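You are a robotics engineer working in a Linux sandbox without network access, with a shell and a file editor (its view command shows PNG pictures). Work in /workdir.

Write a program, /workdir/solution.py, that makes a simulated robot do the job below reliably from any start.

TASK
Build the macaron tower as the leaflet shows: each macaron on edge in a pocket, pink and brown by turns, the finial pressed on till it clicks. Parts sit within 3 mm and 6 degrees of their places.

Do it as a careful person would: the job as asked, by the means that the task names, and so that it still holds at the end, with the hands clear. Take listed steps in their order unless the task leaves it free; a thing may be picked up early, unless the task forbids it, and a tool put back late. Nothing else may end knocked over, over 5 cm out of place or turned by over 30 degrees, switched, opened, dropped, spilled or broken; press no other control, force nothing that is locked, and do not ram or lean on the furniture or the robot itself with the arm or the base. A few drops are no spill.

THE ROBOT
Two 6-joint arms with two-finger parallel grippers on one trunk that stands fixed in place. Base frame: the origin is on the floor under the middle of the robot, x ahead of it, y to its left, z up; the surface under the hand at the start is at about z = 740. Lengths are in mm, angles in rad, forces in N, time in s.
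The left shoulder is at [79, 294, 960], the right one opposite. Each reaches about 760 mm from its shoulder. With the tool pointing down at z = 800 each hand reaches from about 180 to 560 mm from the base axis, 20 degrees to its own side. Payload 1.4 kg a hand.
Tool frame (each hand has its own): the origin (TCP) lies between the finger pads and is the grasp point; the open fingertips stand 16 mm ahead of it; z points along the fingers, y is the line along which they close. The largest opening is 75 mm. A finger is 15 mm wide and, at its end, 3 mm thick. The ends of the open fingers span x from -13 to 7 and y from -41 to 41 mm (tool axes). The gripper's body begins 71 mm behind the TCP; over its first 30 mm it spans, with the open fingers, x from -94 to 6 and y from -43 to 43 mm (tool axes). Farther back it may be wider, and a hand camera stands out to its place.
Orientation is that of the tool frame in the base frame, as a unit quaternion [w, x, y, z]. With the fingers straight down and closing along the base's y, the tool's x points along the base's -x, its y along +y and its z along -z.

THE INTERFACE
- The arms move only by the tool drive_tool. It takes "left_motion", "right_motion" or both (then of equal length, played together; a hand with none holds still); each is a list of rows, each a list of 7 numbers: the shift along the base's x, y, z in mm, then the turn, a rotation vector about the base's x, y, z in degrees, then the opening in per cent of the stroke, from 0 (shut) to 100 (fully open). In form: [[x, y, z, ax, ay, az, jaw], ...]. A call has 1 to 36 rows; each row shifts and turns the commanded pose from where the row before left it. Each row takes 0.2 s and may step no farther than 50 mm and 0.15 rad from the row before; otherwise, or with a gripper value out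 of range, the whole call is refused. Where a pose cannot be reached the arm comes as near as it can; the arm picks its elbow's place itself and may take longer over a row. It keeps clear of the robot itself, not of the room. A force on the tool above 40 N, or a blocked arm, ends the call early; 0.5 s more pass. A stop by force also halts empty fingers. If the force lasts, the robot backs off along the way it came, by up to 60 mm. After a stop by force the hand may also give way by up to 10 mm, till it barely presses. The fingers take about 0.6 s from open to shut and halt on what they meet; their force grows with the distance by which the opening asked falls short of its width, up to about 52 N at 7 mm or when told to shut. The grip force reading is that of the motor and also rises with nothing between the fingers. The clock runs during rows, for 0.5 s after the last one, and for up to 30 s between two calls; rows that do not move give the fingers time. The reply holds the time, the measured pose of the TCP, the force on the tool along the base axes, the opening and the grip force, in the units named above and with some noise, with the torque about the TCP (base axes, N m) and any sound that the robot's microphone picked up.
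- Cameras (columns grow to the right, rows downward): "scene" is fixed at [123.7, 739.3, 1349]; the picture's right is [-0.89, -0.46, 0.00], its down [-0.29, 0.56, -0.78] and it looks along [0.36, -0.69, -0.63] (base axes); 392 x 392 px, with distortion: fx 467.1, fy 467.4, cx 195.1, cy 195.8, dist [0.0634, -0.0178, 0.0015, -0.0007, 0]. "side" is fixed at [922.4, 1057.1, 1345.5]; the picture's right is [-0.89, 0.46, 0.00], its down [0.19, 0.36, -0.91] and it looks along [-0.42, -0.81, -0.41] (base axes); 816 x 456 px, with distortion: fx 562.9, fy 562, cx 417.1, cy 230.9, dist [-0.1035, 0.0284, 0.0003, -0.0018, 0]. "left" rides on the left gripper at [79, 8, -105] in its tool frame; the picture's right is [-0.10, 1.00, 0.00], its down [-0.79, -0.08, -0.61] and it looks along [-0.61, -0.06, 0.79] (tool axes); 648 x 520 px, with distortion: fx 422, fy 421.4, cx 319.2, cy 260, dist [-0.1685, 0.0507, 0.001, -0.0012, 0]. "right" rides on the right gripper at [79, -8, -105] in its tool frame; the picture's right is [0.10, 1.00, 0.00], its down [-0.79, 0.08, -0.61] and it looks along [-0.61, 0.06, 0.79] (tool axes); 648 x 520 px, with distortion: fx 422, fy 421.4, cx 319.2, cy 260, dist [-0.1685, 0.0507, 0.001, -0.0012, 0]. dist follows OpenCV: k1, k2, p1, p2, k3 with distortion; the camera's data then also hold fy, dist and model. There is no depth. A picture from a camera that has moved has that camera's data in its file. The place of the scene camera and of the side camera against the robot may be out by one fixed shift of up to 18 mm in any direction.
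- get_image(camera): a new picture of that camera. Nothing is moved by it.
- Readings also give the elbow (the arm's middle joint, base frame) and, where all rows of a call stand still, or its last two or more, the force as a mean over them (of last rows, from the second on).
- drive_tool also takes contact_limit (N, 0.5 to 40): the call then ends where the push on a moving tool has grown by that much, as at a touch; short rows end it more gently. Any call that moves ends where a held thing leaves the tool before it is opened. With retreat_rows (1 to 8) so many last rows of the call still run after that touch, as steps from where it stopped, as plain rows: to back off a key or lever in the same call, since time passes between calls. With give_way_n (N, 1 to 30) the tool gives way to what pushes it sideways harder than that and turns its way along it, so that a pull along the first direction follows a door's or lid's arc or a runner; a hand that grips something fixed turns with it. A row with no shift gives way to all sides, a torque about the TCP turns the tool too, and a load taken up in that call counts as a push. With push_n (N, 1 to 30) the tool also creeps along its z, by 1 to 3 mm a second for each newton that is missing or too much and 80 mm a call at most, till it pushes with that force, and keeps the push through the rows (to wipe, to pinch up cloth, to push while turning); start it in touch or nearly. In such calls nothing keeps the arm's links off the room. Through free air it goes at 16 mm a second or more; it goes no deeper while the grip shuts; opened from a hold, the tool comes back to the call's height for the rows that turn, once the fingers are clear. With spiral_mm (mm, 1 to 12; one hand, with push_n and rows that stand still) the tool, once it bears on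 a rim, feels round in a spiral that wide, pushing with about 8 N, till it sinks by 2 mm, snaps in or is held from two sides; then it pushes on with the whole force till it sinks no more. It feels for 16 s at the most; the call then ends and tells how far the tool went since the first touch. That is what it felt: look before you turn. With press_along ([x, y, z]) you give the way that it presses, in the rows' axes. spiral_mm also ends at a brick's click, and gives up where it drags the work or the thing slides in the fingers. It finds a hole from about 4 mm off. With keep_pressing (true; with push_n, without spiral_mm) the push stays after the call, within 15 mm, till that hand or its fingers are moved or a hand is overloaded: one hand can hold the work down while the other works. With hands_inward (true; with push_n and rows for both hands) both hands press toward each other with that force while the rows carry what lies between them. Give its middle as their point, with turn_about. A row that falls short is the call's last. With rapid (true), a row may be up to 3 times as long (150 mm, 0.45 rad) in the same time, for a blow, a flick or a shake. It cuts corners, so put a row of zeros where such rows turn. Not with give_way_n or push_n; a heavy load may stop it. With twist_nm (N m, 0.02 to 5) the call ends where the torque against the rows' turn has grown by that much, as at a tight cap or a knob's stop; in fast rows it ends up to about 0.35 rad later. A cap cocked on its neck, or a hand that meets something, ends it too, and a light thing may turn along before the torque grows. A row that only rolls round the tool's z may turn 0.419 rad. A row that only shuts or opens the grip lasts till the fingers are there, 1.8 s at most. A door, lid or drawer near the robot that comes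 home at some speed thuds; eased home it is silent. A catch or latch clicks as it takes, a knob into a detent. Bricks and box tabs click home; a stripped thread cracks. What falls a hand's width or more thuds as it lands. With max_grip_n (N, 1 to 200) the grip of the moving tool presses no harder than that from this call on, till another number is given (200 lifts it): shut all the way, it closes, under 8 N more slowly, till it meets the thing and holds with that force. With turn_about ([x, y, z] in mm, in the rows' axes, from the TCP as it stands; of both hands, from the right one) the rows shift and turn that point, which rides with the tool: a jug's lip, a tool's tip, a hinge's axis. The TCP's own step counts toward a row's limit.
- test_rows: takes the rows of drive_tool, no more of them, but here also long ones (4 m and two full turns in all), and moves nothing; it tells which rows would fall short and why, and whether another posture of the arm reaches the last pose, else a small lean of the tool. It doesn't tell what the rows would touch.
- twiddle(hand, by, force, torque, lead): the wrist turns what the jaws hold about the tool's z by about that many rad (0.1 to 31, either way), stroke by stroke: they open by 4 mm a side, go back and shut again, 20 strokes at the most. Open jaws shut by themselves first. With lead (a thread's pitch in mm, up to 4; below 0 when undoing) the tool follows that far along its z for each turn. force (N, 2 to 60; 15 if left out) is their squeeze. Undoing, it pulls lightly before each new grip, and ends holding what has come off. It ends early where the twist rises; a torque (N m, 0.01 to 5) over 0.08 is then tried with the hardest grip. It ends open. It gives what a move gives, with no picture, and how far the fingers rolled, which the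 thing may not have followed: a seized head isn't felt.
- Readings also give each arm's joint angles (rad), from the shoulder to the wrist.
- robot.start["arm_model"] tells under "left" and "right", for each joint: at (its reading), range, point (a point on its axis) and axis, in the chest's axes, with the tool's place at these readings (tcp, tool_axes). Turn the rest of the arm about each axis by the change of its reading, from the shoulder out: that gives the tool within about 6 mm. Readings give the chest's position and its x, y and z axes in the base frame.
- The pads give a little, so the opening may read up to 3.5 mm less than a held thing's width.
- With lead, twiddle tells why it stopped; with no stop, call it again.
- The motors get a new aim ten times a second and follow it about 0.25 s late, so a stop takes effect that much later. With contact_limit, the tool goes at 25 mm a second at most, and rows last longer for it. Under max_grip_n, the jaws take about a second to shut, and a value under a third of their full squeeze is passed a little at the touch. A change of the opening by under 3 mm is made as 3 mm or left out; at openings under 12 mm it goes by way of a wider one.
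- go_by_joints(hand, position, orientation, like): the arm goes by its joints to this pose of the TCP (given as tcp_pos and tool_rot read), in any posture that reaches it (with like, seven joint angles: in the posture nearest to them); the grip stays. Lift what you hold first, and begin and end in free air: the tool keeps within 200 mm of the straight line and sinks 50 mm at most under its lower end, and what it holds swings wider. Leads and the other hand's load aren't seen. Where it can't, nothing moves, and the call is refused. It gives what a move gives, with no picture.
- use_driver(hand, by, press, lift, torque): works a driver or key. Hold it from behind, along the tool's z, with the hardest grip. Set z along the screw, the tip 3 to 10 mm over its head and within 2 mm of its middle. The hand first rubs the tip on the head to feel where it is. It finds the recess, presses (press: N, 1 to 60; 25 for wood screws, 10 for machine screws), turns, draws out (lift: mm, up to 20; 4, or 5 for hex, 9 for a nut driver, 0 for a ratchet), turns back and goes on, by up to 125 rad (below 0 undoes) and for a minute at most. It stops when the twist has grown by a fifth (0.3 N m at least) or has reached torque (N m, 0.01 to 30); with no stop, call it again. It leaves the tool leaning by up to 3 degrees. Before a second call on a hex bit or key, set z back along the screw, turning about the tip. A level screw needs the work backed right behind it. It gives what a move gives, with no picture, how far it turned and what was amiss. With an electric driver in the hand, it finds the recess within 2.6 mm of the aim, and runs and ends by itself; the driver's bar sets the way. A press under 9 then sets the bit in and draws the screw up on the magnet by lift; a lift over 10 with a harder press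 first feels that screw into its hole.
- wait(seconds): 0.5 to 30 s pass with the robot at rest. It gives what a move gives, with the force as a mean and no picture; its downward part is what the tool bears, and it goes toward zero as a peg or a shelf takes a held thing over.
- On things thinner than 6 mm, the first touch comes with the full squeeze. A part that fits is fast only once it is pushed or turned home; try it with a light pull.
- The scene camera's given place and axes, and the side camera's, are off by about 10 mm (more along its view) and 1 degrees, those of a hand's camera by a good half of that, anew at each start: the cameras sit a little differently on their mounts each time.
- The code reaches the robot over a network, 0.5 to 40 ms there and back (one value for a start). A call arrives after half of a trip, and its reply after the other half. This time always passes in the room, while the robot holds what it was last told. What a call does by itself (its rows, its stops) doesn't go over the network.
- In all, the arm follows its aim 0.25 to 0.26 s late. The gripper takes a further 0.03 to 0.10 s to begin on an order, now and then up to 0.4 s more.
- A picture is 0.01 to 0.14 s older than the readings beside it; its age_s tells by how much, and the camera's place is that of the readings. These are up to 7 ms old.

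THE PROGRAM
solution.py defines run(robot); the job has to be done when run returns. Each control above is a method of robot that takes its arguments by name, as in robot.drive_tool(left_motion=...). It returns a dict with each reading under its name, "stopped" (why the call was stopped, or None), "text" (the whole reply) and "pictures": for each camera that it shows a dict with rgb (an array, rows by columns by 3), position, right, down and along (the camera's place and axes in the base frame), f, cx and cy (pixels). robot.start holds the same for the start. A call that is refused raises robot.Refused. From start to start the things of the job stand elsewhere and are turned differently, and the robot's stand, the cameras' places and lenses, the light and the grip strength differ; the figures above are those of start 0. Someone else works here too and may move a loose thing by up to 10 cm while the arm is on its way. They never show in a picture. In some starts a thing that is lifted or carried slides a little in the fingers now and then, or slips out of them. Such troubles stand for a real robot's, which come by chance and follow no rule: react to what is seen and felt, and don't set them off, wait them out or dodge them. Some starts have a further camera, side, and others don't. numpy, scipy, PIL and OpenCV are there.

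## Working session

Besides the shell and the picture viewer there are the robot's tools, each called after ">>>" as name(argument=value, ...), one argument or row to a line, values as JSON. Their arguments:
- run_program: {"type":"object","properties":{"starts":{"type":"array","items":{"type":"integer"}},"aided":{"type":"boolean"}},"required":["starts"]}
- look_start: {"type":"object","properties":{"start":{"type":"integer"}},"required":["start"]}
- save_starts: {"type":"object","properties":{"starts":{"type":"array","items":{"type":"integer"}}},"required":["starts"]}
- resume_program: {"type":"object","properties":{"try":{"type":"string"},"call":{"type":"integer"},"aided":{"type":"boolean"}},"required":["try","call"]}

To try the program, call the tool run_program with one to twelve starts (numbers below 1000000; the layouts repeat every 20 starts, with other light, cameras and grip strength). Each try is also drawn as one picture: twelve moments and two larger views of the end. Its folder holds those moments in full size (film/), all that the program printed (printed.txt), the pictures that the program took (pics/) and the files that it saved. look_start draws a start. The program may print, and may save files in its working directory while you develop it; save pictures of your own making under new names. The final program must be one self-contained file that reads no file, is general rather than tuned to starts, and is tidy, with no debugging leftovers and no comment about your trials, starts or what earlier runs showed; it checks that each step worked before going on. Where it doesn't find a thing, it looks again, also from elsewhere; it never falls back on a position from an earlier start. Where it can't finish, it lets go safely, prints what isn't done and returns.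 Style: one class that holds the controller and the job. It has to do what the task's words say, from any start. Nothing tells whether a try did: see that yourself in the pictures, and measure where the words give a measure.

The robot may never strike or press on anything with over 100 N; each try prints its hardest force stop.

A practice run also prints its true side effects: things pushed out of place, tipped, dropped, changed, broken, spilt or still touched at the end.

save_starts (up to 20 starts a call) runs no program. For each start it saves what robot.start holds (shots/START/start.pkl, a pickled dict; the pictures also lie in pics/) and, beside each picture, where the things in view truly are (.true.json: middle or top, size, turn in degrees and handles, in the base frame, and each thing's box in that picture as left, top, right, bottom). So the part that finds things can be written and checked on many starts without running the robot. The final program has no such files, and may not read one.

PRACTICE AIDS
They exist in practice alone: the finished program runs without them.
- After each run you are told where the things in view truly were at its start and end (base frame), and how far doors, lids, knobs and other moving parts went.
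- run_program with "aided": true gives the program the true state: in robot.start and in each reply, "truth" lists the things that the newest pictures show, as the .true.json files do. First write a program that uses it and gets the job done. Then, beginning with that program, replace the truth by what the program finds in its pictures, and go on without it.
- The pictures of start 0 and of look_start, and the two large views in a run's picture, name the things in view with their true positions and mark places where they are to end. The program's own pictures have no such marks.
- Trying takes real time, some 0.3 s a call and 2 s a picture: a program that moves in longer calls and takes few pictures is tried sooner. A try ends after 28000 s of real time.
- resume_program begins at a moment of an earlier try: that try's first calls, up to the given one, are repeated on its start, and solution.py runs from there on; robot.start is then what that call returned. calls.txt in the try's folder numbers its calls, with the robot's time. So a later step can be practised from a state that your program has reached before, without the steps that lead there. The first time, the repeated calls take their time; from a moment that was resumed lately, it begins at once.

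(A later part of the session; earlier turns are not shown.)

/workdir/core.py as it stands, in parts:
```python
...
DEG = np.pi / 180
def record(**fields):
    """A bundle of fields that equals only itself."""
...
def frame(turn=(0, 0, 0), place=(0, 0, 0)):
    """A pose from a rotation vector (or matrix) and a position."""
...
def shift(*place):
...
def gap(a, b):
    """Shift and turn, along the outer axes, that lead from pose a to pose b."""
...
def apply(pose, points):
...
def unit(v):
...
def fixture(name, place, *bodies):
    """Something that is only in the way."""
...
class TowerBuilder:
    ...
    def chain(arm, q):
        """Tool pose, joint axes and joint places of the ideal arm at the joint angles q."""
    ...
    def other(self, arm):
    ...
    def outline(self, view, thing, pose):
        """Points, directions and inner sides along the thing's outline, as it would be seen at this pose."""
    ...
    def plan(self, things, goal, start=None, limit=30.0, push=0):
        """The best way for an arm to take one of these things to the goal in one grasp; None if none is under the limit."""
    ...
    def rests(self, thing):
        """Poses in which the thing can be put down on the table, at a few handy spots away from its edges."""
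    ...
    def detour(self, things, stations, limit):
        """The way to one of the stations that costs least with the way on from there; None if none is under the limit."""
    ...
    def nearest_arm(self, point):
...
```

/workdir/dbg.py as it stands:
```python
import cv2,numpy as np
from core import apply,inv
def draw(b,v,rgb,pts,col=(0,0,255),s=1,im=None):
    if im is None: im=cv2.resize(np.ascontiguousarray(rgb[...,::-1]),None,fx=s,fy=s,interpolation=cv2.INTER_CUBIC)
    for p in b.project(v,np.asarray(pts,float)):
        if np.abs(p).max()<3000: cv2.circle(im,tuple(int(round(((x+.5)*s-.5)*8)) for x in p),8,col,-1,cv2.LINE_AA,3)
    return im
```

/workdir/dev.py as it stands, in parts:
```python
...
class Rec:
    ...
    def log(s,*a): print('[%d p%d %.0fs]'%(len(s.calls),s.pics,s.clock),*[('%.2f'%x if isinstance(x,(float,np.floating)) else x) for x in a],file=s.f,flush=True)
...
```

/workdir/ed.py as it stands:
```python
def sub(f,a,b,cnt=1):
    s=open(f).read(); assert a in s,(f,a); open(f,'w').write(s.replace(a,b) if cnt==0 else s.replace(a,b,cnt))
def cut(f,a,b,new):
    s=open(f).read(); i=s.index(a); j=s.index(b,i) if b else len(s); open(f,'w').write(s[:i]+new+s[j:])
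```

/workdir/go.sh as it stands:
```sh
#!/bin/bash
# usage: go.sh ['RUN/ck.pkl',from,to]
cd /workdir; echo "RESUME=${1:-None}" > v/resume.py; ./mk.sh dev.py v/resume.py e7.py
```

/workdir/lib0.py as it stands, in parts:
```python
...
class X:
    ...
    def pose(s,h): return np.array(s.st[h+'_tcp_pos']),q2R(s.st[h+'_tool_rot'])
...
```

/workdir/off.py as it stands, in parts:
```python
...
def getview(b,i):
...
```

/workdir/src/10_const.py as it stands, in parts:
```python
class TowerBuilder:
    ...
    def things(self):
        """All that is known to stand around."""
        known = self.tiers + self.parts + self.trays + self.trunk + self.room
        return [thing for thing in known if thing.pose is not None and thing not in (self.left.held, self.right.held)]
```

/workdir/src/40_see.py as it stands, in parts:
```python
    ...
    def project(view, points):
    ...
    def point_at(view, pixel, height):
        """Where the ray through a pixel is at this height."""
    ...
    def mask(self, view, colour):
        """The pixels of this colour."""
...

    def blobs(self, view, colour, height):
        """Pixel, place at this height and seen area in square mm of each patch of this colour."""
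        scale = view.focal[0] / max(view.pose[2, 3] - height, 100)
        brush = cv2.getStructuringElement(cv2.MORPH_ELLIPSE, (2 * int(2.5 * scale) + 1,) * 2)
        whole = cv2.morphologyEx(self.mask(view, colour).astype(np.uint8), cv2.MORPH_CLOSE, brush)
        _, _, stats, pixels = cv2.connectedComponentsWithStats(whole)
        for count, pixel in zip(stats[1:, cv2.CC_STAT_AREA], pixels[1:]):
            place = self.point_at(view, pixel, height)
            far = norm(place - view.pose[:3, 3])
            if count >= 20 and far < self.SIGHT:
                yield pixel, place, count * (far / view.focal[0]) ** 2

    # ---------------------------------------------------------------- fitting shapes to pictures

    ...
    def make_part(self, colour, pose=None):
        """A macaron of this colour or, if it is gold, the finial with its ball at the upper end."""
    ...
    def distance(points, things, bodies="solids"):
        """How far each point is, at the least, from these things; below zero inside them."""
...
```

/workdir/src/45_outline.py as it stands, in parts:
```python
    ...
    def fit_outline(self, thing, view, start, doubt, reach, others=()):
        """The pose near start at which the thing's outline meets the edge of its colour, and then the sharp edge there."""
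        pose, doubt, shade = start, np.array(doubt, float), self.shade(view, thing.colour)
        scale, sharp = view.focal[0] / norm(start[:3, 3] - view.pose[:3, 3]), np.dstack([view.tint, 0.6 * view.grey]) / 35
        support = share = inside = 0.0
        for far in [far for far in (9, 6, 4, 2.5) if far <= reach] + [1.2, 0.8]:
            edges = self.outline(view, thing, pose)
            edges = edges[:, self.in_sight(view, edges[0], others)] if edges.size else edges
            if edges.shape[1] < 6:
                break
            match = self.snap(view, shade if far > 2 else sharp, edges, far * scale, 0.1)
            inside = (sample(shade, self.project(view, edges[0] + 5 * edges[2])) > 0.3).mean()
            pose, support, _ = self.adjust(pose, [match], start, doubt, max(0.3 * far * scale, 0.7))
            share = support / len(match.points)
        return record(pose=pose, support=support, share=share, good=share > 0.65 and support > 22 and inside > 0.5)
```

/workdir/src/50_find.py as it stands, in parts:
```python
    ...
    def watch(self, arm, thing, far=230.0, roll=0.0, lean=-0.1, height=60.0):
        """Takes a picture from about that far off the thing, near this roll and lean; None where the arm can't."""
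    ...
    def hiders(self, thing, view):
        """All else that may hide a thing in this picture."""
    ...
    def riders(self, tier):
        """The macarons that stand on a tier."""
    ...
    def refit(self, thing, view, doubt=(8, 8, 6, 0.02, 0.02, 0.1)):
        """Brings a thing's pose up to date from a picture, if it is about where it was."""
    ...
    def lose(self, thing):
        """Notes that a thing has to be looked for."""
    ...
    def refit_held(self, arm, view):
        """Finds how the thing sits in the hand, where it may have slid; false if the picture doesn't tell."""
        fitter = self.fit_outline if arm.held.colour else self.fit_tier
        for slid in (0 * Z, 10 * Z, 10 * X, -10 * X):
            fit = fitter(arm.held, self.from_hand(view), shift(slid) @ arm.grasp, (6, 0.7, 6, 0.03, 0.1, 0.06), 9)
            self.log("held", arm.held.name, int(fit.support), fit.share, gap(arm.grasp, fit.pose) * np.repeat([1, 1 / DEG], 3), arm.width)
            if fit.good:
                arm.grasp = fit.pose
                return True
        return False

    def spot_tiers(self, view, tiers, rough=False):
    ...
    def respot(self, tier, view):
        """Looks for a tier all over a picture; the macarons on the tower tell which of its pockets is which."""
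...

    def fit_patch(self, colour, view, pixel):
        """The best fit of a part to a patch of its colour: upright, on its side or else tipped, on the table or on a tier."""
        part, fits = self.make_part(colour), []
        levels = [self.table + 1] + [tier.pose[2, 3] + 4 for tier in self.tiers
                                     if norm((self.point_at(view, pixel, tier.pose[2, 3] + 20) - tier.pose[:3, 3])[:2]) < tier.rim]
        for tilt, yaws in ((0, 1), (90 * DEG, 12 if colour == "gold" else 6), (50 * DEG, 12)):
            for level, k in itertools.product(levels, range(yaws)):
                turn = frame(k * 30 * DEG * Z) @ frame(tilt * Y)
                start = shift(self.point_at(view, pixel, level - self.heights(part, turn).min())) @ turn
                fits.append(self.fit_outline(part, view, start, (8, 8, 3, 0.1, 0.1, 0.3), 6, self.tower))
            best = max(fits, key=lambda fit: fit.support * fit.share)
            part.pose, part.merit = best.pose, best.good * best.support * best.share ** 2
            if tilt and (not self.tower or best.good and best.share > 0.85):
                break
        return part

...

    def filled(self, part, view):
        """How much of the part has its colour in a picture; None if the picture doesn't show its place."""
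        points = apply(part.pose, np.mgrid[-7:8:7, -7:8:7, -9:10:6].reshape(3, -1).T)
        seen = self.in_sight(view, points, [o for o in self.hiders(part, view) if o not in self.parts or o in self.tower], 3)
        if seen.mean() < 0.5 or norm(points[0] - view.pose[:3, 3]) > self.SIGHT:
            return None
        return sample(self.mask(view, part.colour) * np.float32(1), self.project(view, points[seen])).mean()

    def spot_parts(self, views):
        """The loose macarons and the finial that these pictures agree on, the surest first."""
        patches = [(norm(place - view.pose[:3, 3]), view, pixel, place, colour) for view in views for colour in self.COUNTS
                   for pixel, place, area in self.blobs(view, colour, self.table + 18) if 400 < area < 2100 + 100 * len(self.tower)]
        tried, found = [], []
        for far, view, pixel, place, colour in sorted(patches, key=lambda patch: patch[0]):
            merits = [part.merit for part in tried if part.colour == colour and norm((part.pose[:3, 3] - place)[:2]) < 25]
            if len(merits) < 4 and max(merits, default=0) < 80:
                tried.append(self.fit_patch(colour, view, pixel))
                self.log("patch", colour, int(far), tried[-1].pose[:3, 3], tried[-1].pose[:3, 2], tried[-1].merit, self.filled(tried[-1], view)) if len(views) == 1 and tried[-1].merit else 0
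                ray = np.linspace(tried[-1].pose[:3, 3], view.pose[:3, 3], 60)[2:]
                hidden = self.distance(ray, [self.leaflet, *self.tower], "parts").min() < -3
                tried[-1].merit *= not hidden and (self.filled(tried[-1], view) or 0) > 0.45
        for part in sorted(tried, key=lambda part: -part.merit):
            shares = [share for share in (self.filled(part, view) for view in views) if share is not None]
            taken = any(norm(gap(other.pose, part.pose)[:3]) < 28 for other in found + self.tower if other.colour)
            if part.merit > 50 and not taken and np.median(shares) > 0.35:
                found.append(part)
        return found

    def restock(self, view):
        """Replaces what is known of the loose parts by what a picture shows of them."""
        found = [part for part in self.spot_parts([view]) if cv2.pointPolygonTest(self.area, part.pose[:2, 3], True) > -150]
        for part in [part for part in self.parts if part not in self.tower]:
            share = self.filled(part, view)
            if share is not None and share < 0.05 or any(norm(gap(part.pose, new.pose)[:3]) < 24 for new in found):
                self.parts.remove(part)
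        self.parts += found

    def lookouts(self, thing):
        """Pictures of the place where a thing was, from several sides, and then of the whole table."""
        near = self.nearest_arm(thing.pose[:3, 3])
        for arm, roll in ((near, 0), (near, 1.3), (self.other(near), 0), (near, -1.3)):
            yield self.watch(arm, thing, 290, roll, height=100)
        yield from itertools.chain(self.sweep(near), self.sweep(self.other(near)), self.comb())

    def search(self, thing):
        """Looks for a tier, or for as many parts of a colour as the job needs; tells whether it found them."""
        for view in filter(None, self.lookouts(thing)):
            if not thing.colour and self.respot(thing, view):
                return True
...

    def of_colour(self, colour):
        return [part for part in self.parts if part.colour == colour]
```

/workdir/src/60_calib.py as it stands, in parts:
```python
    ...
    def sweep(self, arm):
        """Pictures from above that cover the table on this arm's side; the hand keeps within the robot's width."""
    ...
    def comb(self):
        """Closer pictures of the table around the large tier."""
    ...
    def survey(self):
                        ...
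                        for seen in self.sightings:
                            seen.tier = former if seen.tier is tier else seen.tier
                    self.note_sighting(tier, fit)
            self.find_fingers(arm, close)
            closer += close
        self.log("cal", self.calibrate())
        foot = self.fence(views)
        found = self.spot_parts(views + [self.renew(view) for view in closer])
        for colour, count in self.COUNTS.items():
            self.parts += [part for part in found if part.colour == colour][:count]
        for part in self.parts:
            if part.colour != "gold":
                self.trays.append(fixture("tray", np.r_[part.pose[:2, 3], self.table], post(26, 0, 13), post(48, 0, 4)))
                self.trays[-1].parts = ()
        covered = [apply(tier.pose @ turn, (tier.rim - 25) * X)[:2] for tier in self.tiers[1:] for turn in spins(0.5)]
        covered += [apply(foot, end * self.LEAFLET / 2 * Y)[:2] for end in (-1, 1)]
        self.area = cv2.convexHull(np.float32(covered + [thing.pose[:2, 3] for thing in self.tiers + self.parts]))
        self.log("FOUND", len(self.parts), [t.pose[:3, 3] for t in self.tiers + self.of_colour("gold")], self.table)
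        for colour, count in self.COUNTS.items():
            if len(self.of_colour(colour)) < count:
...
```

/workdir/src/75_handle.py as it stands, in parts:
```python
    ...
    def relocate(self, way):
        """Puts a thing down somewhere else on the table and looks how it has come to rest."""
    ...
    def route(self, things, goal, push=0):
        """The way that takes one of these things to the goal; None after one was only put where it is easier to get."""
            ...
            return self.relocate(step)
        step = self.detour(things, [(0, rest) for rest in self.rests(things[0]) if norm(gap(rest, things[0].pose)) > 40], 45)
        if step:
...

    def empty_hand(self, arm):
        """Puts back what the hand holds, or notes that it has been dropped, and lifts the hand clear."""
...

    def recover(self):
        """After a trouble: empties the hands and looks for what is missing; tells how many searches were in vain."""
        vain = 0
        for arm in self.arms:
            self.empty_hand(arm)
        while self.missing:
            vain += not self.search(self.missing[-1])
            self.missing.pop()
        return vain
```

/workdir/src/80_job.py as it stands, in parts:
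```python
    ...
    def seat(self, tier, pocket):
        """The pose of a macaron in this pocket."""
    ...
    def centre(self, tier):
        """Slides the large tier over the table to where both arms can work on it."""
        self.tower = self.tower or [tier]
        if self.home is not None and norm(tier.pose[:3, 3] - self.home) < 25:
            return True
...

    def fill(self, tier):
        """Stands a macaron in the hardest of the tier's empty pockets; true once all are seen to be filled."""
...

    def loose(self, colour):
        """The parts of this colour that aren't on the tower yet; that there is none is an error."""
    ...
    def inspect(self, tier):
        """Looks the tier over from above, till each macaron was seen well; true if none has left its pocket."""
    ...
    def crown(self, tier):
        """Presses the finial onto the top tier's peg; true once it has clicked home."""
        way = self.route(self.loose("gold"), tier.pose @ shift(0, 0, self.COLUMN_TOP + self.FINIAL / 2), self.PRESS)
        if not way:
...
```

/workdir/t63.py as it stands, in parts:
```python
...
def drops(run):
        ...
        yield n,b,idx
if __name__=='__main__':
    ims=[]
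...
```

View /workdir/v/a.jpg

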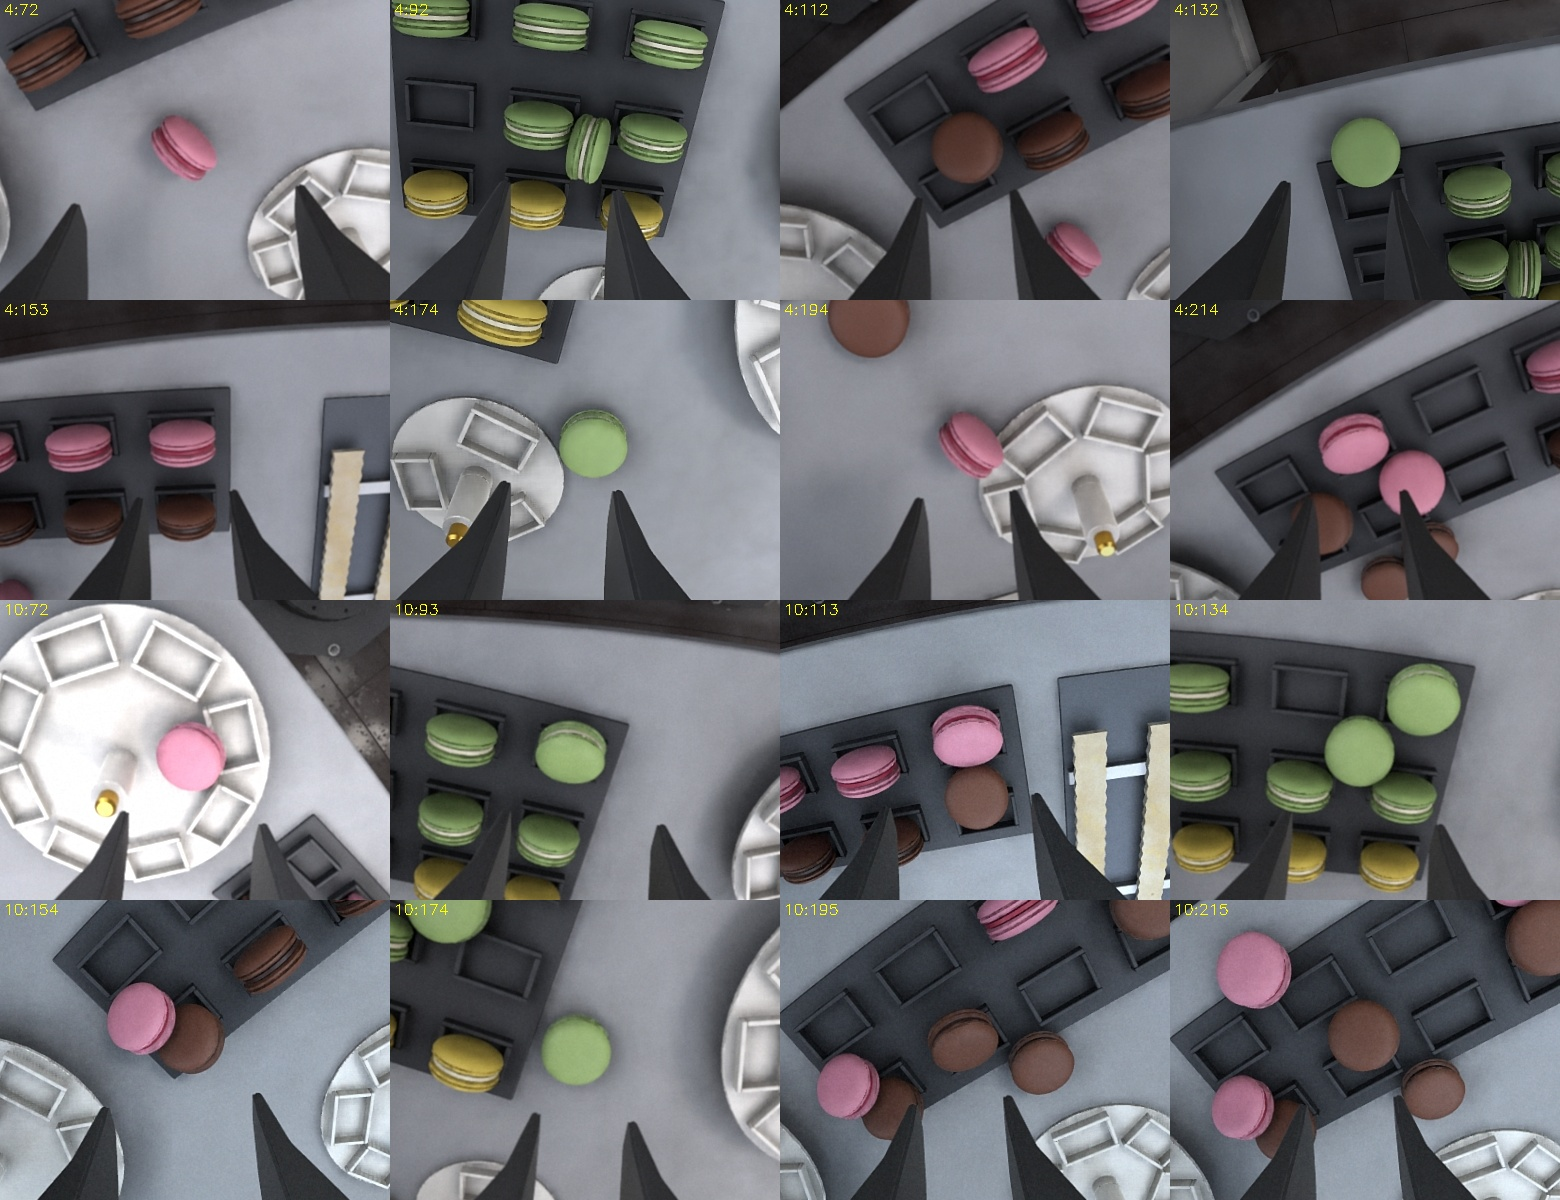

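```bash
cd /workdir && cat > t64.py <<'E'
# benchmark of restock on the drop dataset
from t63 import *
import importlib,multiprocessing as mp
def case(a):
    run,k=a
    n,b,idx=list(drops(run))[k]
    if len(idx)<3: return None
    b.trays=[t for t in b.trays if t.name!='mess']
    V=[getview(b,i) for i in idx[1:]]
    T={}
    for i in idx+[idx[0]-0]:
        for x in b.calls[i][2]['truth']:
            if 'macaron' in x['name']: T[tuple(x['centre'])]=x
    last=[x for x in b.calls[idx[-1]][2]['truth'] if 'macaron' in x['name']]
    T=[x for c,x in T.items() if x in last or not any(norm(np.array(c)-y['centre'])<8 for y in last)]
    C=np.array([x['centre'] for x in T]); d=[C[norm(C-p.pose[:3,3],axis=1).argmin()]-p.pose[:3,3] for p in b.parts]
    mid=np.mean([b.point_at(v,(320,175),760) for v in V],0)
    off=np.median([x for x,p in zip(d,b.parts) if norm(x)<22 and p.pose[1,3]*mid[1]>0] or [np.zeros(3)],axis=0)
    t=time.time()
    if MODE=='old':
        for v in V: b.restock(v)
    else: b.restock(V)
    t=time.time()-t; out=[]; P=[p for p in b.parts if p.colour in('pink','brown','green')]
    used=set()
    for x in T:
        c=np.array(x['centre'])-off
        if norm((c-mid)[:2])>110: continue
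        ps=[p for p in P if x['name'].startswith(p.colour) and norm(p.pose[:3,3]-c)<14]
        tl=min(x['tilt'],180-x['tilt'])
        if not ps: out.append(('MISS',x['name'][0],tl,c.round())); continue
        p=ps[0]; used.add(id(p)); e=np.arccos(abs(p.pose[2,2]))/DEG-tl
        out.append(('ok' if norm(p.pose[:3,3]-c)<6 and abs(e)<9 else 'BAD',x['name'][0],tl,round(float(norm(p.pose[:3,3]-c)),1),round(float(e))))
    for p in P:
        if id(p) not in used and norm((p.pose[:3,3]-mid)[:2])<200 and norm(C-off-p.pose[:3,3],axis=1).min()>10: out.append(('FALSE',p.colour[0],p.pose[:3,3].round()))
    return run,k,n,t,out
MODE=sys.argv[1] if len(sys.argv)>1 else 'new'
if __name__=='__main__':
    A=[(f'032_start{s}',k) for s in (0,2,4,6,10,12) for k in range(len(glob.glob(f'runs/032_start{s}/ck_drop*')))]
    if len(sys.argv)>2: A=[(f'032_start{x.split(":")[0]}',int(x.split(":")[1])) for x in sys.argv[2:]]
    cv2.setNumThreads(1)
    R=[r for r in mp.Pool(2).map(case,A,1) if r]
    from collections import Counter
    for run,k,n,t,out in R:
        bad=[o for o in out if o[0]!='ok']
        if bad: print(run[9:]+':%d'%k,n,'%.0fs'%t,str(bad).replace('array',''))
    al=[o for r in R for o in r[4]]
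    print(Counter(o[0] for o in al),'tipped:',Counter(o[0] for o in al if o[0]!='FALSE' and o[2]<80),'time',np.mean([r[3] for r in R]))
    E=np.array([o[3:5] for o in al if o[0] in('ok','BAD') and 5<o[2]<80]); print('tipped rms',np.sqrt((E**2).mean(0)),len(E))
E
export OMP_NUM_THREADS=1 OPENBLAS_NUM_THREADS=1; time python3 t64.py old | cut -c1-200 | tail -32
```

```text
0:1 93 8s [('BAD', 'g', 46, 2.4, 35)]
0:2 113 4s [('BAD', 'b', 16, 2.6, -10)]
0:3 133 7s [('MISS', 'g', 30, ([ 337., -254.,  762.])), ('BAD', 'g', 38, 8.3, 51)]
0:6 193 2s [('BAD', 'b', 30, 2.7, -21), ('MISS', 'b', 31, ([412., 316., 758.]))]
0:7 213 4s [('BAD', 'p', 31, 4.1, -24)]
2:1 91 7s [('MISS', 'g', 37, ([ 479., -240.,  760.]))]
2:2 115 7s [('BAD', 'g', 73, 3.7, 16), ('MISS', 'g', 36, ([ 477., -239.,  761.])), ('MISS', 'g', 41, ([ 425., -263.,  764.]))]
2:4 149 6s [('BAD', 'g', 90, 6.1, -1)]
2:6 190 3s [('MISS', 'p', 39, ([351., 310., 763.])), ('MISS', 'p', 51, ([381., 320., 764.]))]
4:1 92 6s [('MISS', 'g', 77, ([ 440., -300.,  765.]))]
4:3 132 6s [('BAD', 'g', 22, 2.5, -14)]
4:7 214 2s [('BAD', 'b', 35, 2.9, 20), ('BAD', 'p', 38, 5.7, 52), ('MISS', 'b', 10, ([444., 176., 753.])), ('MISS', 'p', 39, ([385., 189., 762.]))]
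6:1 92 6s [('MISS', 'g', 90, ([ 407., -332.,  765.]))]
6:2 112 4s [('BAD', 'b', 90, 2.6, -43)]
6:3 132 6s [('MISS', 'g', 90, ([ 406., -331.,  765.])), ('MISS', 'g', 30, ([ 399., -255.,  761.]))]
6:4 152 6s [('BAD', 'p', 31, 3.0, -25), ('BAD', 'b', 90, 3.1, -47)]
6:7 212 2s [('BAD', 'b', 40, 3.1, 36)]
10:3 134 6s [('MISS', 'g', 7, ([ 347., -335.,  762.])), ('MISS', 'g', 20, ([ 317., -296.,  762.]))]
10:4 154 7s [('BAD', 'p', 48, 3.2, 41)]
10:5 174 5s [('MISS', 'g', 7, ([ 348., -335.,  762.])), ('MISS', 'g', 21, ([ 318., -296.,  762.]))]
10:6 195 9s [('BAD', 'p', 48, 4.0, 42), ('BAD', 'b', 34, 5.6, -29), ('BAD', 'b', 11, 6.5, 0)]
10:7 215 8s [('BAD', 'b', 45, 6.5, 2), ('BAD', 'p', 48, 3.3, 39), ('BAD', 'p', 29, 5.8, 54)]
12:2 106 6s [('BAD', 'b', 25, 6.2, -17)]
12:3 126 7s [('MISS', 'g', 78, ([ 262., -127.,  766.]))]
12:6 186 5s [('BAD', 'b', 0, 7.1, 5), ('BAD', 'b', 0, 8.5, 1)]
Counter({'ok': 113, 'BAD': 24, 'MISS': 18}) tipped: Counter({'ok': 29, 'BAD': 21, 'MISS': 16}) time 5.5187007134610955
tipped rms [ 4.46 23.38] 36
real	2m5.495s
user	3m44.602s
sys	0m20.866s
```

```bash
cd /workdir && cat > /tmp/p2.py <<'E'
from ed import *
cut('src/40_see.py','    def blobs(self','    # ---------------------------------------------------------------- fitting','''    def blobs(self, view, colour, height, known=(), piece=1e9):
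        """Pixel, place at this height and seen area in square mm of each patch of this colour beside the known things.

        A patch that is larger than piece is cut into several.
        """
        scale = view.focal[0] / max(view.pose[2, 3] - height, 100)
        brush = cv2.getStructuringElement(cv2.MORPH_ELLIPSE, (2 * int(2.5 * scale) + 1,) * 2)
        whole = cv2.morphologyEx(self.mask(view, colour).astype(np.uint8), cv2.MORPH_CLOSE, brush)
        for thing in known:
            hull = cv2.convexHull(self.project(view, apply(thing.pose, self.skin(thing) * 1.12)).astype(np.int32))
            cv2.fillConvexPoly(whole, hull, 0)
        _, labels, stats, pixels = cv2.connectedComponentsWithStats(whole)
        for label, (count, pixel) in enumerate(zip(stats[:, cv2.CC_STAT_AREA], pixels)):
            far = norm(self.point_at(view, pixel, height) - view.pose[:3, 3]) if label and count >= 20 else self.SIGHT
            area, middles = count * (far / view.focal[0]) ** 2, [pixel] * int(far < self.SIGHT)
            if middles and piece < area < 5 * piece:
                points = np.float32(np.argwhere(labels == label)[:, ::-1])
                middles = cv2.kmeans(points, int(area / piece) + 1, None, (cv2.TERM_CRITERIA_MAX_ITER, 20, 0), 3, cv2.KMEANS_PP_CENTERS)[2]
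            yield from ((middle, self.point_at(view, middle, height), area / len(middles)) for middle in middles)

''')
cut('src/50_find.py','    def fit_patch(self','    def filled(self','''    def fit_patch(self, colour, view, pixel, tilts):
        """Fits of a part to a patch of its colour, from these tilts, on the table or on a tier; the best first."""
        part, fits = self.make_part(colour), []
        levels = [self.table + 1] + [tier.pose[2, 3] + 4 for tier in self.tiers
                                     if norm((self.point_at(view, pixel, tier.pose[2, 3] + 20) - tier.pose[:3, 3])[:2]) < tier.rim]
        for level, tilt in itertools.product(levels, tilts):
            around = 180 if tilt == 90 and colour != "gold" else 360
            for yaw in np.arange(0, around, 30 / np.sin(tilt * DEG)) if tilt else [0]:
                turn = frame(yaw * DEG * Z) @ frame(tilt * DEG * Y)
                start = shift(self.point_at(view, pixel, level + 4 * (0 < tilt < 90) - self.heights(part, turn).min())) @ turn
                fits.append(self.fit_outline(part, view, start, (8, 8, 3, 0.1, 0.1, 0.3), 6, self.hiders(None, view) if self.tower else ()))
        return sorted(fits, key=lambda fit: -fit.support * fit.share)

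    @staticmethod
    def skin(thing):
        """Points on a thing's surface, in its own frame."""
        return np.vstack([body.skin for body in thing.parts])

    def heights(self, thing, pose):
        return apply(pose, self.skin(thing))[:, 2]

''')
cut('src/50_find.py','    def spot_parts(self','    def lookouts(self','''    def spot_parts(self, views):
        """The macarons and the finial, upright or on their sides, that these pictures agree on; the surest first."""
        patches = [(norm(place - view.pose[:3, 3]), view, pixel, place, colour) for view in views for colour in self.COUNTS
                   for pixel, place, area in self.blobs(view, colour, self.table + 18) if 400 < area < 2100]
        tried, found = [], []
        for _, view, pixel, place, colour in sorted(patches, key=lambda patch: patch[0]):
            merits = [part.merit for part in tried if part.colour == colour and norm((part.pose[:3, 3] - place)[:2]) < 25]
            if len(merits) < 4 and max(merits, default=0) < 80:
                fit = self.fit_patch(colour, view, pixel, (0, 90))[0]
                tried.append(self.make_part(colour, fit.pose))
                real = fit.good and self.exposed(fit.pose[:3, 3], view) and (self.filled(tried[-1], view) or 0) > 0.45
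                tried[-1].merit = real * fit.support * fit.share ** 2
        for part in sorted(tried, key=lambda part: -part.merit):
            shares = [share for share in (self.filled(part, view) for view in views) if share is not None]
            if part.merit > 50 and all(norm(gap(other.pose, part.pose)[:3]) > 28 for other in found) and np.median(shares) > 0.35:
                found.append(part)
        return found

    def exposed(self, place, view):
        """Whether a place is neither behind the tower nor behind the leaflet, which has printed macarons on it."""
        return self.distance(np.linspace(place, view.pose[:3, 3], 60)[2:], [self.leaflet, *self.tower], "parts").min() > -3

    def weigh(self, colour, pose, views, tilt_doubts):
        """A part, fitted round and round to each of the pictures, with how well they agree on it."""
        part = self.make_part(colour, pose)
        for doubt in tilt_doubts:
            fits = []
            for view in views:
                fits.append(self.fit_outline(part, view, part.pose, np.repeat([3, doubt], 3), 6, self.hiders(part, view)))
                part.pose = fits[-1].pose if fits[-1].share > 0.45 else part.pose
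        supports, counts = np.array([(fit.support * (fit.inside > 0.5), fit.count) for fit in fits]).T
        part.merit = supports.sum() / (counts.sum() + 25) * (np.sort(supports)[-2:].min() > 20)
        return part

    def restock(self, views):
        """Replaces what is known of the loose parts by what these pictures of one place agree on."""
        shown = [part for part in self.parts if part not in self.tower
                 and sum(self.filled(part, view) is not None for view in views) > 1]
        self.parts = [part for part in self.parts if part not in shown]
        rivals = [self.weigh(part.colour, part.pose, views, (0.02,)) for part in shown]
        for least in (0.75, 0.7, 0.5):
            for part in sorted(rivals, key=lambda part: -part.merit):
                self.log("rival", least, part.colour, part.pose[:3, 3], np.arccos(abs(part.pose[2, 2])) / DEG, part.merit)
                if part.merit > least and all(norm(gap(other.pose, part.pose)[:3]) > 20 for other in self.parts):
                    self.parts.append(part)
            rivals = [part for part in rivals if all(norm(gap(other.pose, part.pose)[:3]) > 20 for other in self.parts)]
            if least > 0.5:
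                rivals = [self.weigh(part.colour, part.pose, views, (0.05, 0.02)) for part in rivals if part.merit > 0.3]
                for colour, view, pixel, place in self.strays(views):
                    if not any(part.merit > 0.7 and norm(part.pose[:2, 3] - place[:2]) < 15 for part in rivals):
                        fits = self.fit_patch(colour, view, pixel, (0, 35, 62, 90))[:3]
                        rivals += [self.weigh(colour, fit.pose, views, (0.2, 0.1, 0.01)) for fit in fits if fit.share > 0.4]

    def strays(self, views):
        """Colour, picture, pixel and place of each patch that may be a part which isn't known."""
        for view, colour in itertools.product(views, self.COUNTS):
            for pixel, place, area in self.blobs(view, colour, self.table + 18, self.parts, piece=1500):
                if 300 < area < 2500 and cv2.pointPolygonTest(self.area, place[:2], True) > -150 and self.exposed(place + 30 * unit(view.pose[:3, 3] - place), view):
                    yield colour, view, pixel, place

''')
sub('src/45_outline.py','''        support = share = inside = 0.0
''','''        support = share = inside = count = 0.0
''')
sub('src/45_outline.py','''            share = support / len(match.points)
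        return record(pose=pose, support=support, share=share, good=''','''            count, share = len(match.points), support / len(match.points)
        return record(pose=pose, support=support, count=count, share=share, inside=inside, good=''')
E
PYTHONPATH=/workdir python3 /tmp/p2.py && ./go.sh && export OMP_NUM_THREADS=1 OPENBLAS_NUM_THREADS=1; time timeout 560 python3 t64.py new 0:1 0:3 0:6 2:2 2:6 4:1 4:7 6:3 10:3 10:7 12:3 10:6 | cut -c1-200 | tail -32
```

```text
0:6 193 14s [('BAD', 'p', 0, 1.7, 36)]
2:2 115 16s [('BAD', 'g', 90, 6.6, -1)]
2:6 190 28s [('BAD', 'p', 51, 5.4, 23)]
4:7 214 11s [('FALSE', 'b', ([405., 166., 763.]))]
6:3 132 9s [('BAD', 'g', 30, 4.6, -28)]
10:7 215 25s [('BAD', 'b', 45, 7.3, 2)]
12:3 126 5s [('BAD', 'g', 28, 4.5, 25)]
10:6 195 41s [('BAD', 'b', 45, 6.9, 0), ('BAD', 'b', 11, 6.4, 3)]
Counter({'ok': 50, 'BAD': 8, 'FALSE': 1}) tipped: Counter({'ok': 25, 'BAD': 7}) time 16.444440921147663
tipped rms [4.63 8.23] 30
real	1m57.836s
user	3m4.973s
sys	0m12.802s
```

```bash
cd /workdir && cat > t65.py <<'E'
from t63 import *
from dbg import draw
rows=[]
for x in sys.argv[1:]:
    s,k,col=x.split(':'); n,b,idx=list(drops('032_start'+s))[int(k)]
    b.trays=[t for t in b.trays if t.name!='mess']; V=[getview(b,i) for i in idx[1:]]
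    mid=np.mean([b.point_at(v,(320,175),760) for v in V],0); L=[]
    b.log=lambda *a:L.append(a)
    b.restock(V); print(x)
    seen=set()
    for a in L:
        t='%s %s %.0f %.2f'%(a[1],a[3].round(),a[4],a[5])
        if a[0]=='rival' and a[2][0]==col and norm((a[3]-mid)[:2])<110 and (a[5]>.6 and a[4]<85 or a[1]==.75) and t not in seen: print('  ',t); seen.add(t)
    ims=[]
    for v in V:
        im=None
        for p in b.parts:
            if norm((p.pose[:3,3]-mid)[:2])<200: im=draw(b,v,v.rgb,b.outline(v,p,p.pose)[0][::2],(0,255,255),1.3,im)
        ims.append(im[20:400,160:680])
    rows.append(np.hstack(ims+[ims[0]*0]*(3-len(ims))))
cv2.imwrite('v/a.jpg',np.vstack(rows))
E
export OMP_NUM_THREADS=1; python3 t65.py 0:6:p 6:3:g 12:3:g | cut -c1-100 | head -50
```

```text
0:6:p
   0.7 [449. 288. 751.] 36 0.90
   0.7 [448. 289. 755.] 2 0.87
   0.7 [448. 288. 753.] 29 0.86
6:3:g
   0.75 [ 377. -324.  768.] 89 0.92
   0.75 [ 365. -259.  768.] 89 0.92
   0.75 [ 432. -313.  768.] 89 0.87
   0.7 [ 398. -253.  765.] 2 0.86
   0.7 [ 398. -254.  764.] 9 0.84
   0.7 [ 398. -253.  765.] 4 0.83
12:3:g
   0.75 [ 264. -225.  768.] 90 0.92
   0.75 [270. -93. 768.] 89 0.88
   0.75 [ 267. -161.  769.] 90 0.82
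   0.7 [ 262. -128.  769.] 78 0.91
   0.7 [183. -87. 762.] 32 0.89
   0.7 [183. -87. 761.] 54 0.74
```

View /workdir/v/a.jpg

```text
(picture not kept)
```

```bash
cd /workdir && cat > /tmp/p3.py <<'E'
from ed import *
cut('src/50_find.py','    def exposed(self','    def weigh(self','''    def printed(self, place, view):
        """Whether what is seen toward this place is only a picture on the leaflet."""
        return self.distance(np.linspace(place, view.pose[:3, 3], 60)[2:], [self.leaflet]).min() < -3

''')
sub('src/50_find.py','fit.good and self.exposed(fit.pose[:3, 3], view)','fit.good and not self.printed(fit.pose[:3, 3], view)')
cut('src/50_find.py','    def restock(self','    def of_colour(self','''    def restock(self, views):
        """Replaces what is known of the loose parts by what these pictures of one place agree on, the surest first."""
        def apart(part):
            return all(norm(gap(other.pose, part.pose)[:3]) > 20 for other in self.parts)

        shown = [part for part in self.parts if part not in self.tower
                 and sum(self.filled(part, view) is not None for view in views) > 1]
        self.parts = [part for part in self.parts if part not in shown]
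        rivals = [self.weigh(part.colour, part.pose, views, (0.02,)) for part in shown]
        for least in (0.75, 0.7, 0.5):
            for part in sorted(rivals, key=lambda part: -part.merit):
                self.log("rival", least, part.colour, part.pose[:3, 3], np.arccos(abs(part.pose[2, 2])) / DEG, part.merit) if apart(part) and least < 0.75 else 0
                self.parts += [part] * bool(part.merit > least and apart(part))
            if least > 0.5:
                rivals = [self.weigh(part.colour, part.pose, views, (0.05, 0.02)) for part in filter(apart, rivals) if part.merit > 0.3]
                for colour, view, pixel, place in self.strays(views):
                    if not any(part.merit > 0.7 and norm(part.pose[:2, 3] - place[:2]) < 15 for part in rivals):
                        fits = self.fit_patch(colour, view, pixel, (0, 35, 62, 90))[:4]
                        rivals += [self.weigh(colour, fit.pose, views, (0.2, 0.1, 0.01)) for fit in fits if fit.share > 0.4]

    def strays(self, views):
        """Colour, picture, pixel and place of each patch that may be a part which isn't known."""
        for view, colour in itertools.product(views, self.COUNTS):
            for pixel, place, area in self.blobs(view, colour, self.table + 18, self.parts, piece=1500):
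                if 300 < area < 2500 and cv2.pointPolygonTest(self.area, place[:2], True) > -150 and not self.printed(place, view):
                    yield colour, view, pixel, place

    def study(self, place):
        """Takes stock of the parts around a place, from slanting pictures of three sides; gives the pictures."""
        spot, near, views = fixture("spot", place), self.nearest_arm(place), []
        for arm, roll in itertools.product((near, self.other(near)), (1.4, 0, -1.4)):
            views += filter(None, [len(views) < 3 and self.watch(arm, spot, 240, roll, 0.25, height=90)])
        if len(views) > 1:
            if self.tower and self.distance(place, self.tower) < 80:
                self.refit(self.top, views[-1])
            self.restock(views)
        self.log("STUDIED", place, [(p.colour[0], p.pose[:3, 3].round().tolist(), int(np.arccos(abs(p.pose[2, 2])) / DEG)) for p in self.parts if p not in self.tower and abs(p.pose[2, 2]) > 0.1], self.wanted())
        return views

    def lookouts(self, thing):
        """Pictures of the place where a thing was, from several sides, and then of the whole table."""
        near = self.nearest_arm(thing.pose[:3, 3])
        for arm, roll in ((near, 0), (near, 1.3), (self.other(near), 0), (near, -1.3)):
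            yield from filter(None, [self.watch(arm, thing, 290, roll, height=100)])
        yield from itertools.chain(self.sweep(near), self.sweep(self.other(near)), self.comb())

    def search(self, thing):
        """Looks for a tier, or for all the parts that the job needs; tells whether it found them."""
        if not thing.colour:
            return any(self.respot(thing, view) for view in self.lookouts(thing))
        lookouts, clues, studied = self.lookouts(thing), [thing.pose[:3, 3]], []
        while clues or self.wanted():
            views = self.study(clues[0]) if clues else list(itertools.islice(lookouts, 1))
            studied += clues[:1]
            if not clues and not views or len(studied) > 8:
                break
            clues = [part.pose[:3, 3] for part in self.parts if part.colour != "gold" and abs(part.pose[2, 2]) > 0.2]
            clues += [place for colour, _, _, place in self.strays(views) if colour in self.wanted()]
            clues = [place for place in clues if all(norm((place - other)[:2]) > 55 for other in studied)]
        return not self.wanted()

    def wanted(self):
        """The colours of which too few parts are known."""
        return [colour for colour, count in self.COUNTS.items() if len(self.of_colour(colour)) < count]

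''')
sub('src/10_const.py','''        return [thing for thing in known if thing.pose is not None and thing not in (self.left.held, self.right.held)]
''','''        return [thing for thing in known if thing.pose is not None and thing not in (self.left.held, self.right.held)]

    @property
    def top(self):
        """The highest tier of the tower so far."""
        return [tier for tier in self.tiers if tier in self.tower][-1]
''')
sub('src/60_calib.py','''        for colour, count in self.COUNTS.items():
            if len(self.of_colour(colour)) < count:
                near = (self.of_colour(colour) or self.tiers)[-1]
                self.lose(self.make_part(colour, near.pose))
        return True
''','''        self.tower = self.tiers[:1]
        for colour in self.wanted():
            self.lose(self.make_part(colour, (self.of_colour(colour) or self.tiers)[-1].pose))
        return True
''')
sub('src/80_job.py','''        self.tower = self.tower or [tier]
''','')
sub('src/50_find.py','''        for level, tilt in itertools.product(levels, tilts):''','''        hiders = self.hiders(None, view) if self.tower else ()
        for level, tilt in itertools.product(levels, tilts):''')
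sub('src/50_find.py','''6, self.hiders(None, view) if self.tower else ()))''','''6, hiders))''')
cut('src/75_handle.py','        step = self.detour(things, [(0, rest)','    def empty_hand','''        near = [part for part in self.parts if part not in self.tower + things and self.distance(part.pose[:3, 3], things) < 45]
        for thing in things + near:
            step = step or self.detour([thing], [(0, rest) for rest in self.rests(thing) if norm(gap(rest, thing.pose)) > 40], 45)
        if step:
            self.relocate(step)
        else:
            self.lose(things[0])
        raise RuntimeError(f"no hand can bring a {things[0].name} to its place")

''')
cut('src/75_handle.py','    def recover(self','','''    def recover(self):
        """After a trouble: empties the hands and looks for what is missing; tells how many searches were in vain."""
        vain = 0
        for arm in self.arms:
            self.empty_hand(arm)
        near_tower = any(self.distance(thing.pose[:3, 3], self.tower) < 70 for thing in self.missing)
        while self.missing:
            vain += not self.search(self.missing[-1])
            self.missing.pop()
        if near_tower and self.riders(self.top):
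            self.inspect(self.top)
        return vain

''')
sub('src/80_job.py','''            return True
        way = self.route([tier], goal, self.FEEL)
''','''            return True
        way = self.full(below) and self.route([tier], goal, self.FEEL)
''')
sub('src/80_job.py','''        way = self.route(self.loose("gold"),''','''        way = self.full(tier) and self.route(self.loose("gold"),''')
sub('src/80_job.py','''    def loose(self, colour):''','''    def full(self, tier):
        """Whether a tier still has all its macarons; if not, goes on filling it."""
        return len(self.riders(tier)) == tier.pockets or self.fill(tier)

    def loose(self, colour):''')
E
PYTHONPATH=/workdir python3 /tmp/p3.py && ./go.sh && cat > t66.py <<'E'
# can the planner get every messy macaron?
from t63 import *
import multiprocessing as mp
def case(a):
    run,k=a
    n,b,idx=list(drops(run))[k]
    if len(idx)<3: return None
    b.trays=[t for t in b.trays if t.name!='mess']; b.home=None
    b.restock([getview(b,i) for i in idx[1:]]); out=[]
    for p in b.parts:
        if p.colour!='gold' and (abs(p.pose[2,2])>.15):
            w=min([w for w in (b.plan([p],b.seat(b.tiers[0],j)) for j in (0,2,4,6)) if w],key=lambda w:w.cost,default=None)
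            d=b.detour([p],[(0,r) for r in b.rests(p)],45)
            out.append('%s%d:z%d %s/%s'%(p.colour[0],np.arccos(abs(p.pose[2,2]))/DEG,p.pose[2,3]-b.table,w and int(w.cost),d and int(d.cost)))
    return run[9:],k,out
if __name__=='__main__':
    A=[(f'032_start{s}',k) for s,ks in {0:(3,6,7),2:(2,6),4:(3,6,7),6:(3,4,7),10:(0,3,7),12:(2,3)}.items() for k in ks]
    for r in mp.Pool(2).map(case,A,1): print(r)
E
export OMP_NUM_THREADS=1 OPENBLAS_NUM_THREADS=1; time timeout 560 python3 t66.py
```

```text
('0', 3, ['g47:z25 7/5', 'g39:z23 None/5', 'g32:z23 7/4'])
('0', 6, ['b31:z22 7/4', 'b1:z10 None/None', 'b31:z16 None/None', 'p36:z9 10/3'])
('0', 7, ['p33:z19 7/4', 'b32:z15 None/None', 'b2:z11 None/3', 'b30:z22 7/4', 'p1:z10 14/3'])
('2', 2, ['y11:z14 None/6', 'g42:z26 12/4', 'g37:z24 None/5', 'g71:z27 None/None'])
('2', 6, ['p41:z24 5/5', 'b3:z11 12/3', 'p73:z25 None/None'])
('4', 3, ['g76:z25 3/2', 'g23:z16 9/3'])
('4', 6, ['b2:z10 None/None'])
('4', 7, ['p38:z25 7/5', 'p40:z25 10/5', 'b10:z21 11/3', 'b2:z11 20/3', 'b11:z14 None/None'])
('6', 3, ['b23:z19 None/None', 'g5:z23 16/4'])
('6', 4, ['b23:z19 None/None', 'p32:z18 7/3', 'b40:z23 None/5'])
('6', 7, ['b23:z19 None/None', 'p1:z12 17/4', 'b42:z23 None/None'])
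('10', 0, ['p22:z42 None/None'])
('10', 3, ['g23:z24 None/4', 'g10:z24 None/3'])
('10', 7, ['p29:z16 9/4', 'p49:z23 7/5', 'b27:z22 8/3', 'b13:z14 None/3', 'b15:z23 11/3', 'p35:z24 None/4', 'p21:z41 None/None', 'b46:z26 5/5'])
('12', 2, ['g80:z24 3/3', 'b26:z22 None/3', 'b54:z11 4/3'])
('12', 3, ['g77:z27 2/2', 'g31:z20 8/7'])
real	6m1.439s
user	11m25.934s
sys	0m21.932s
```

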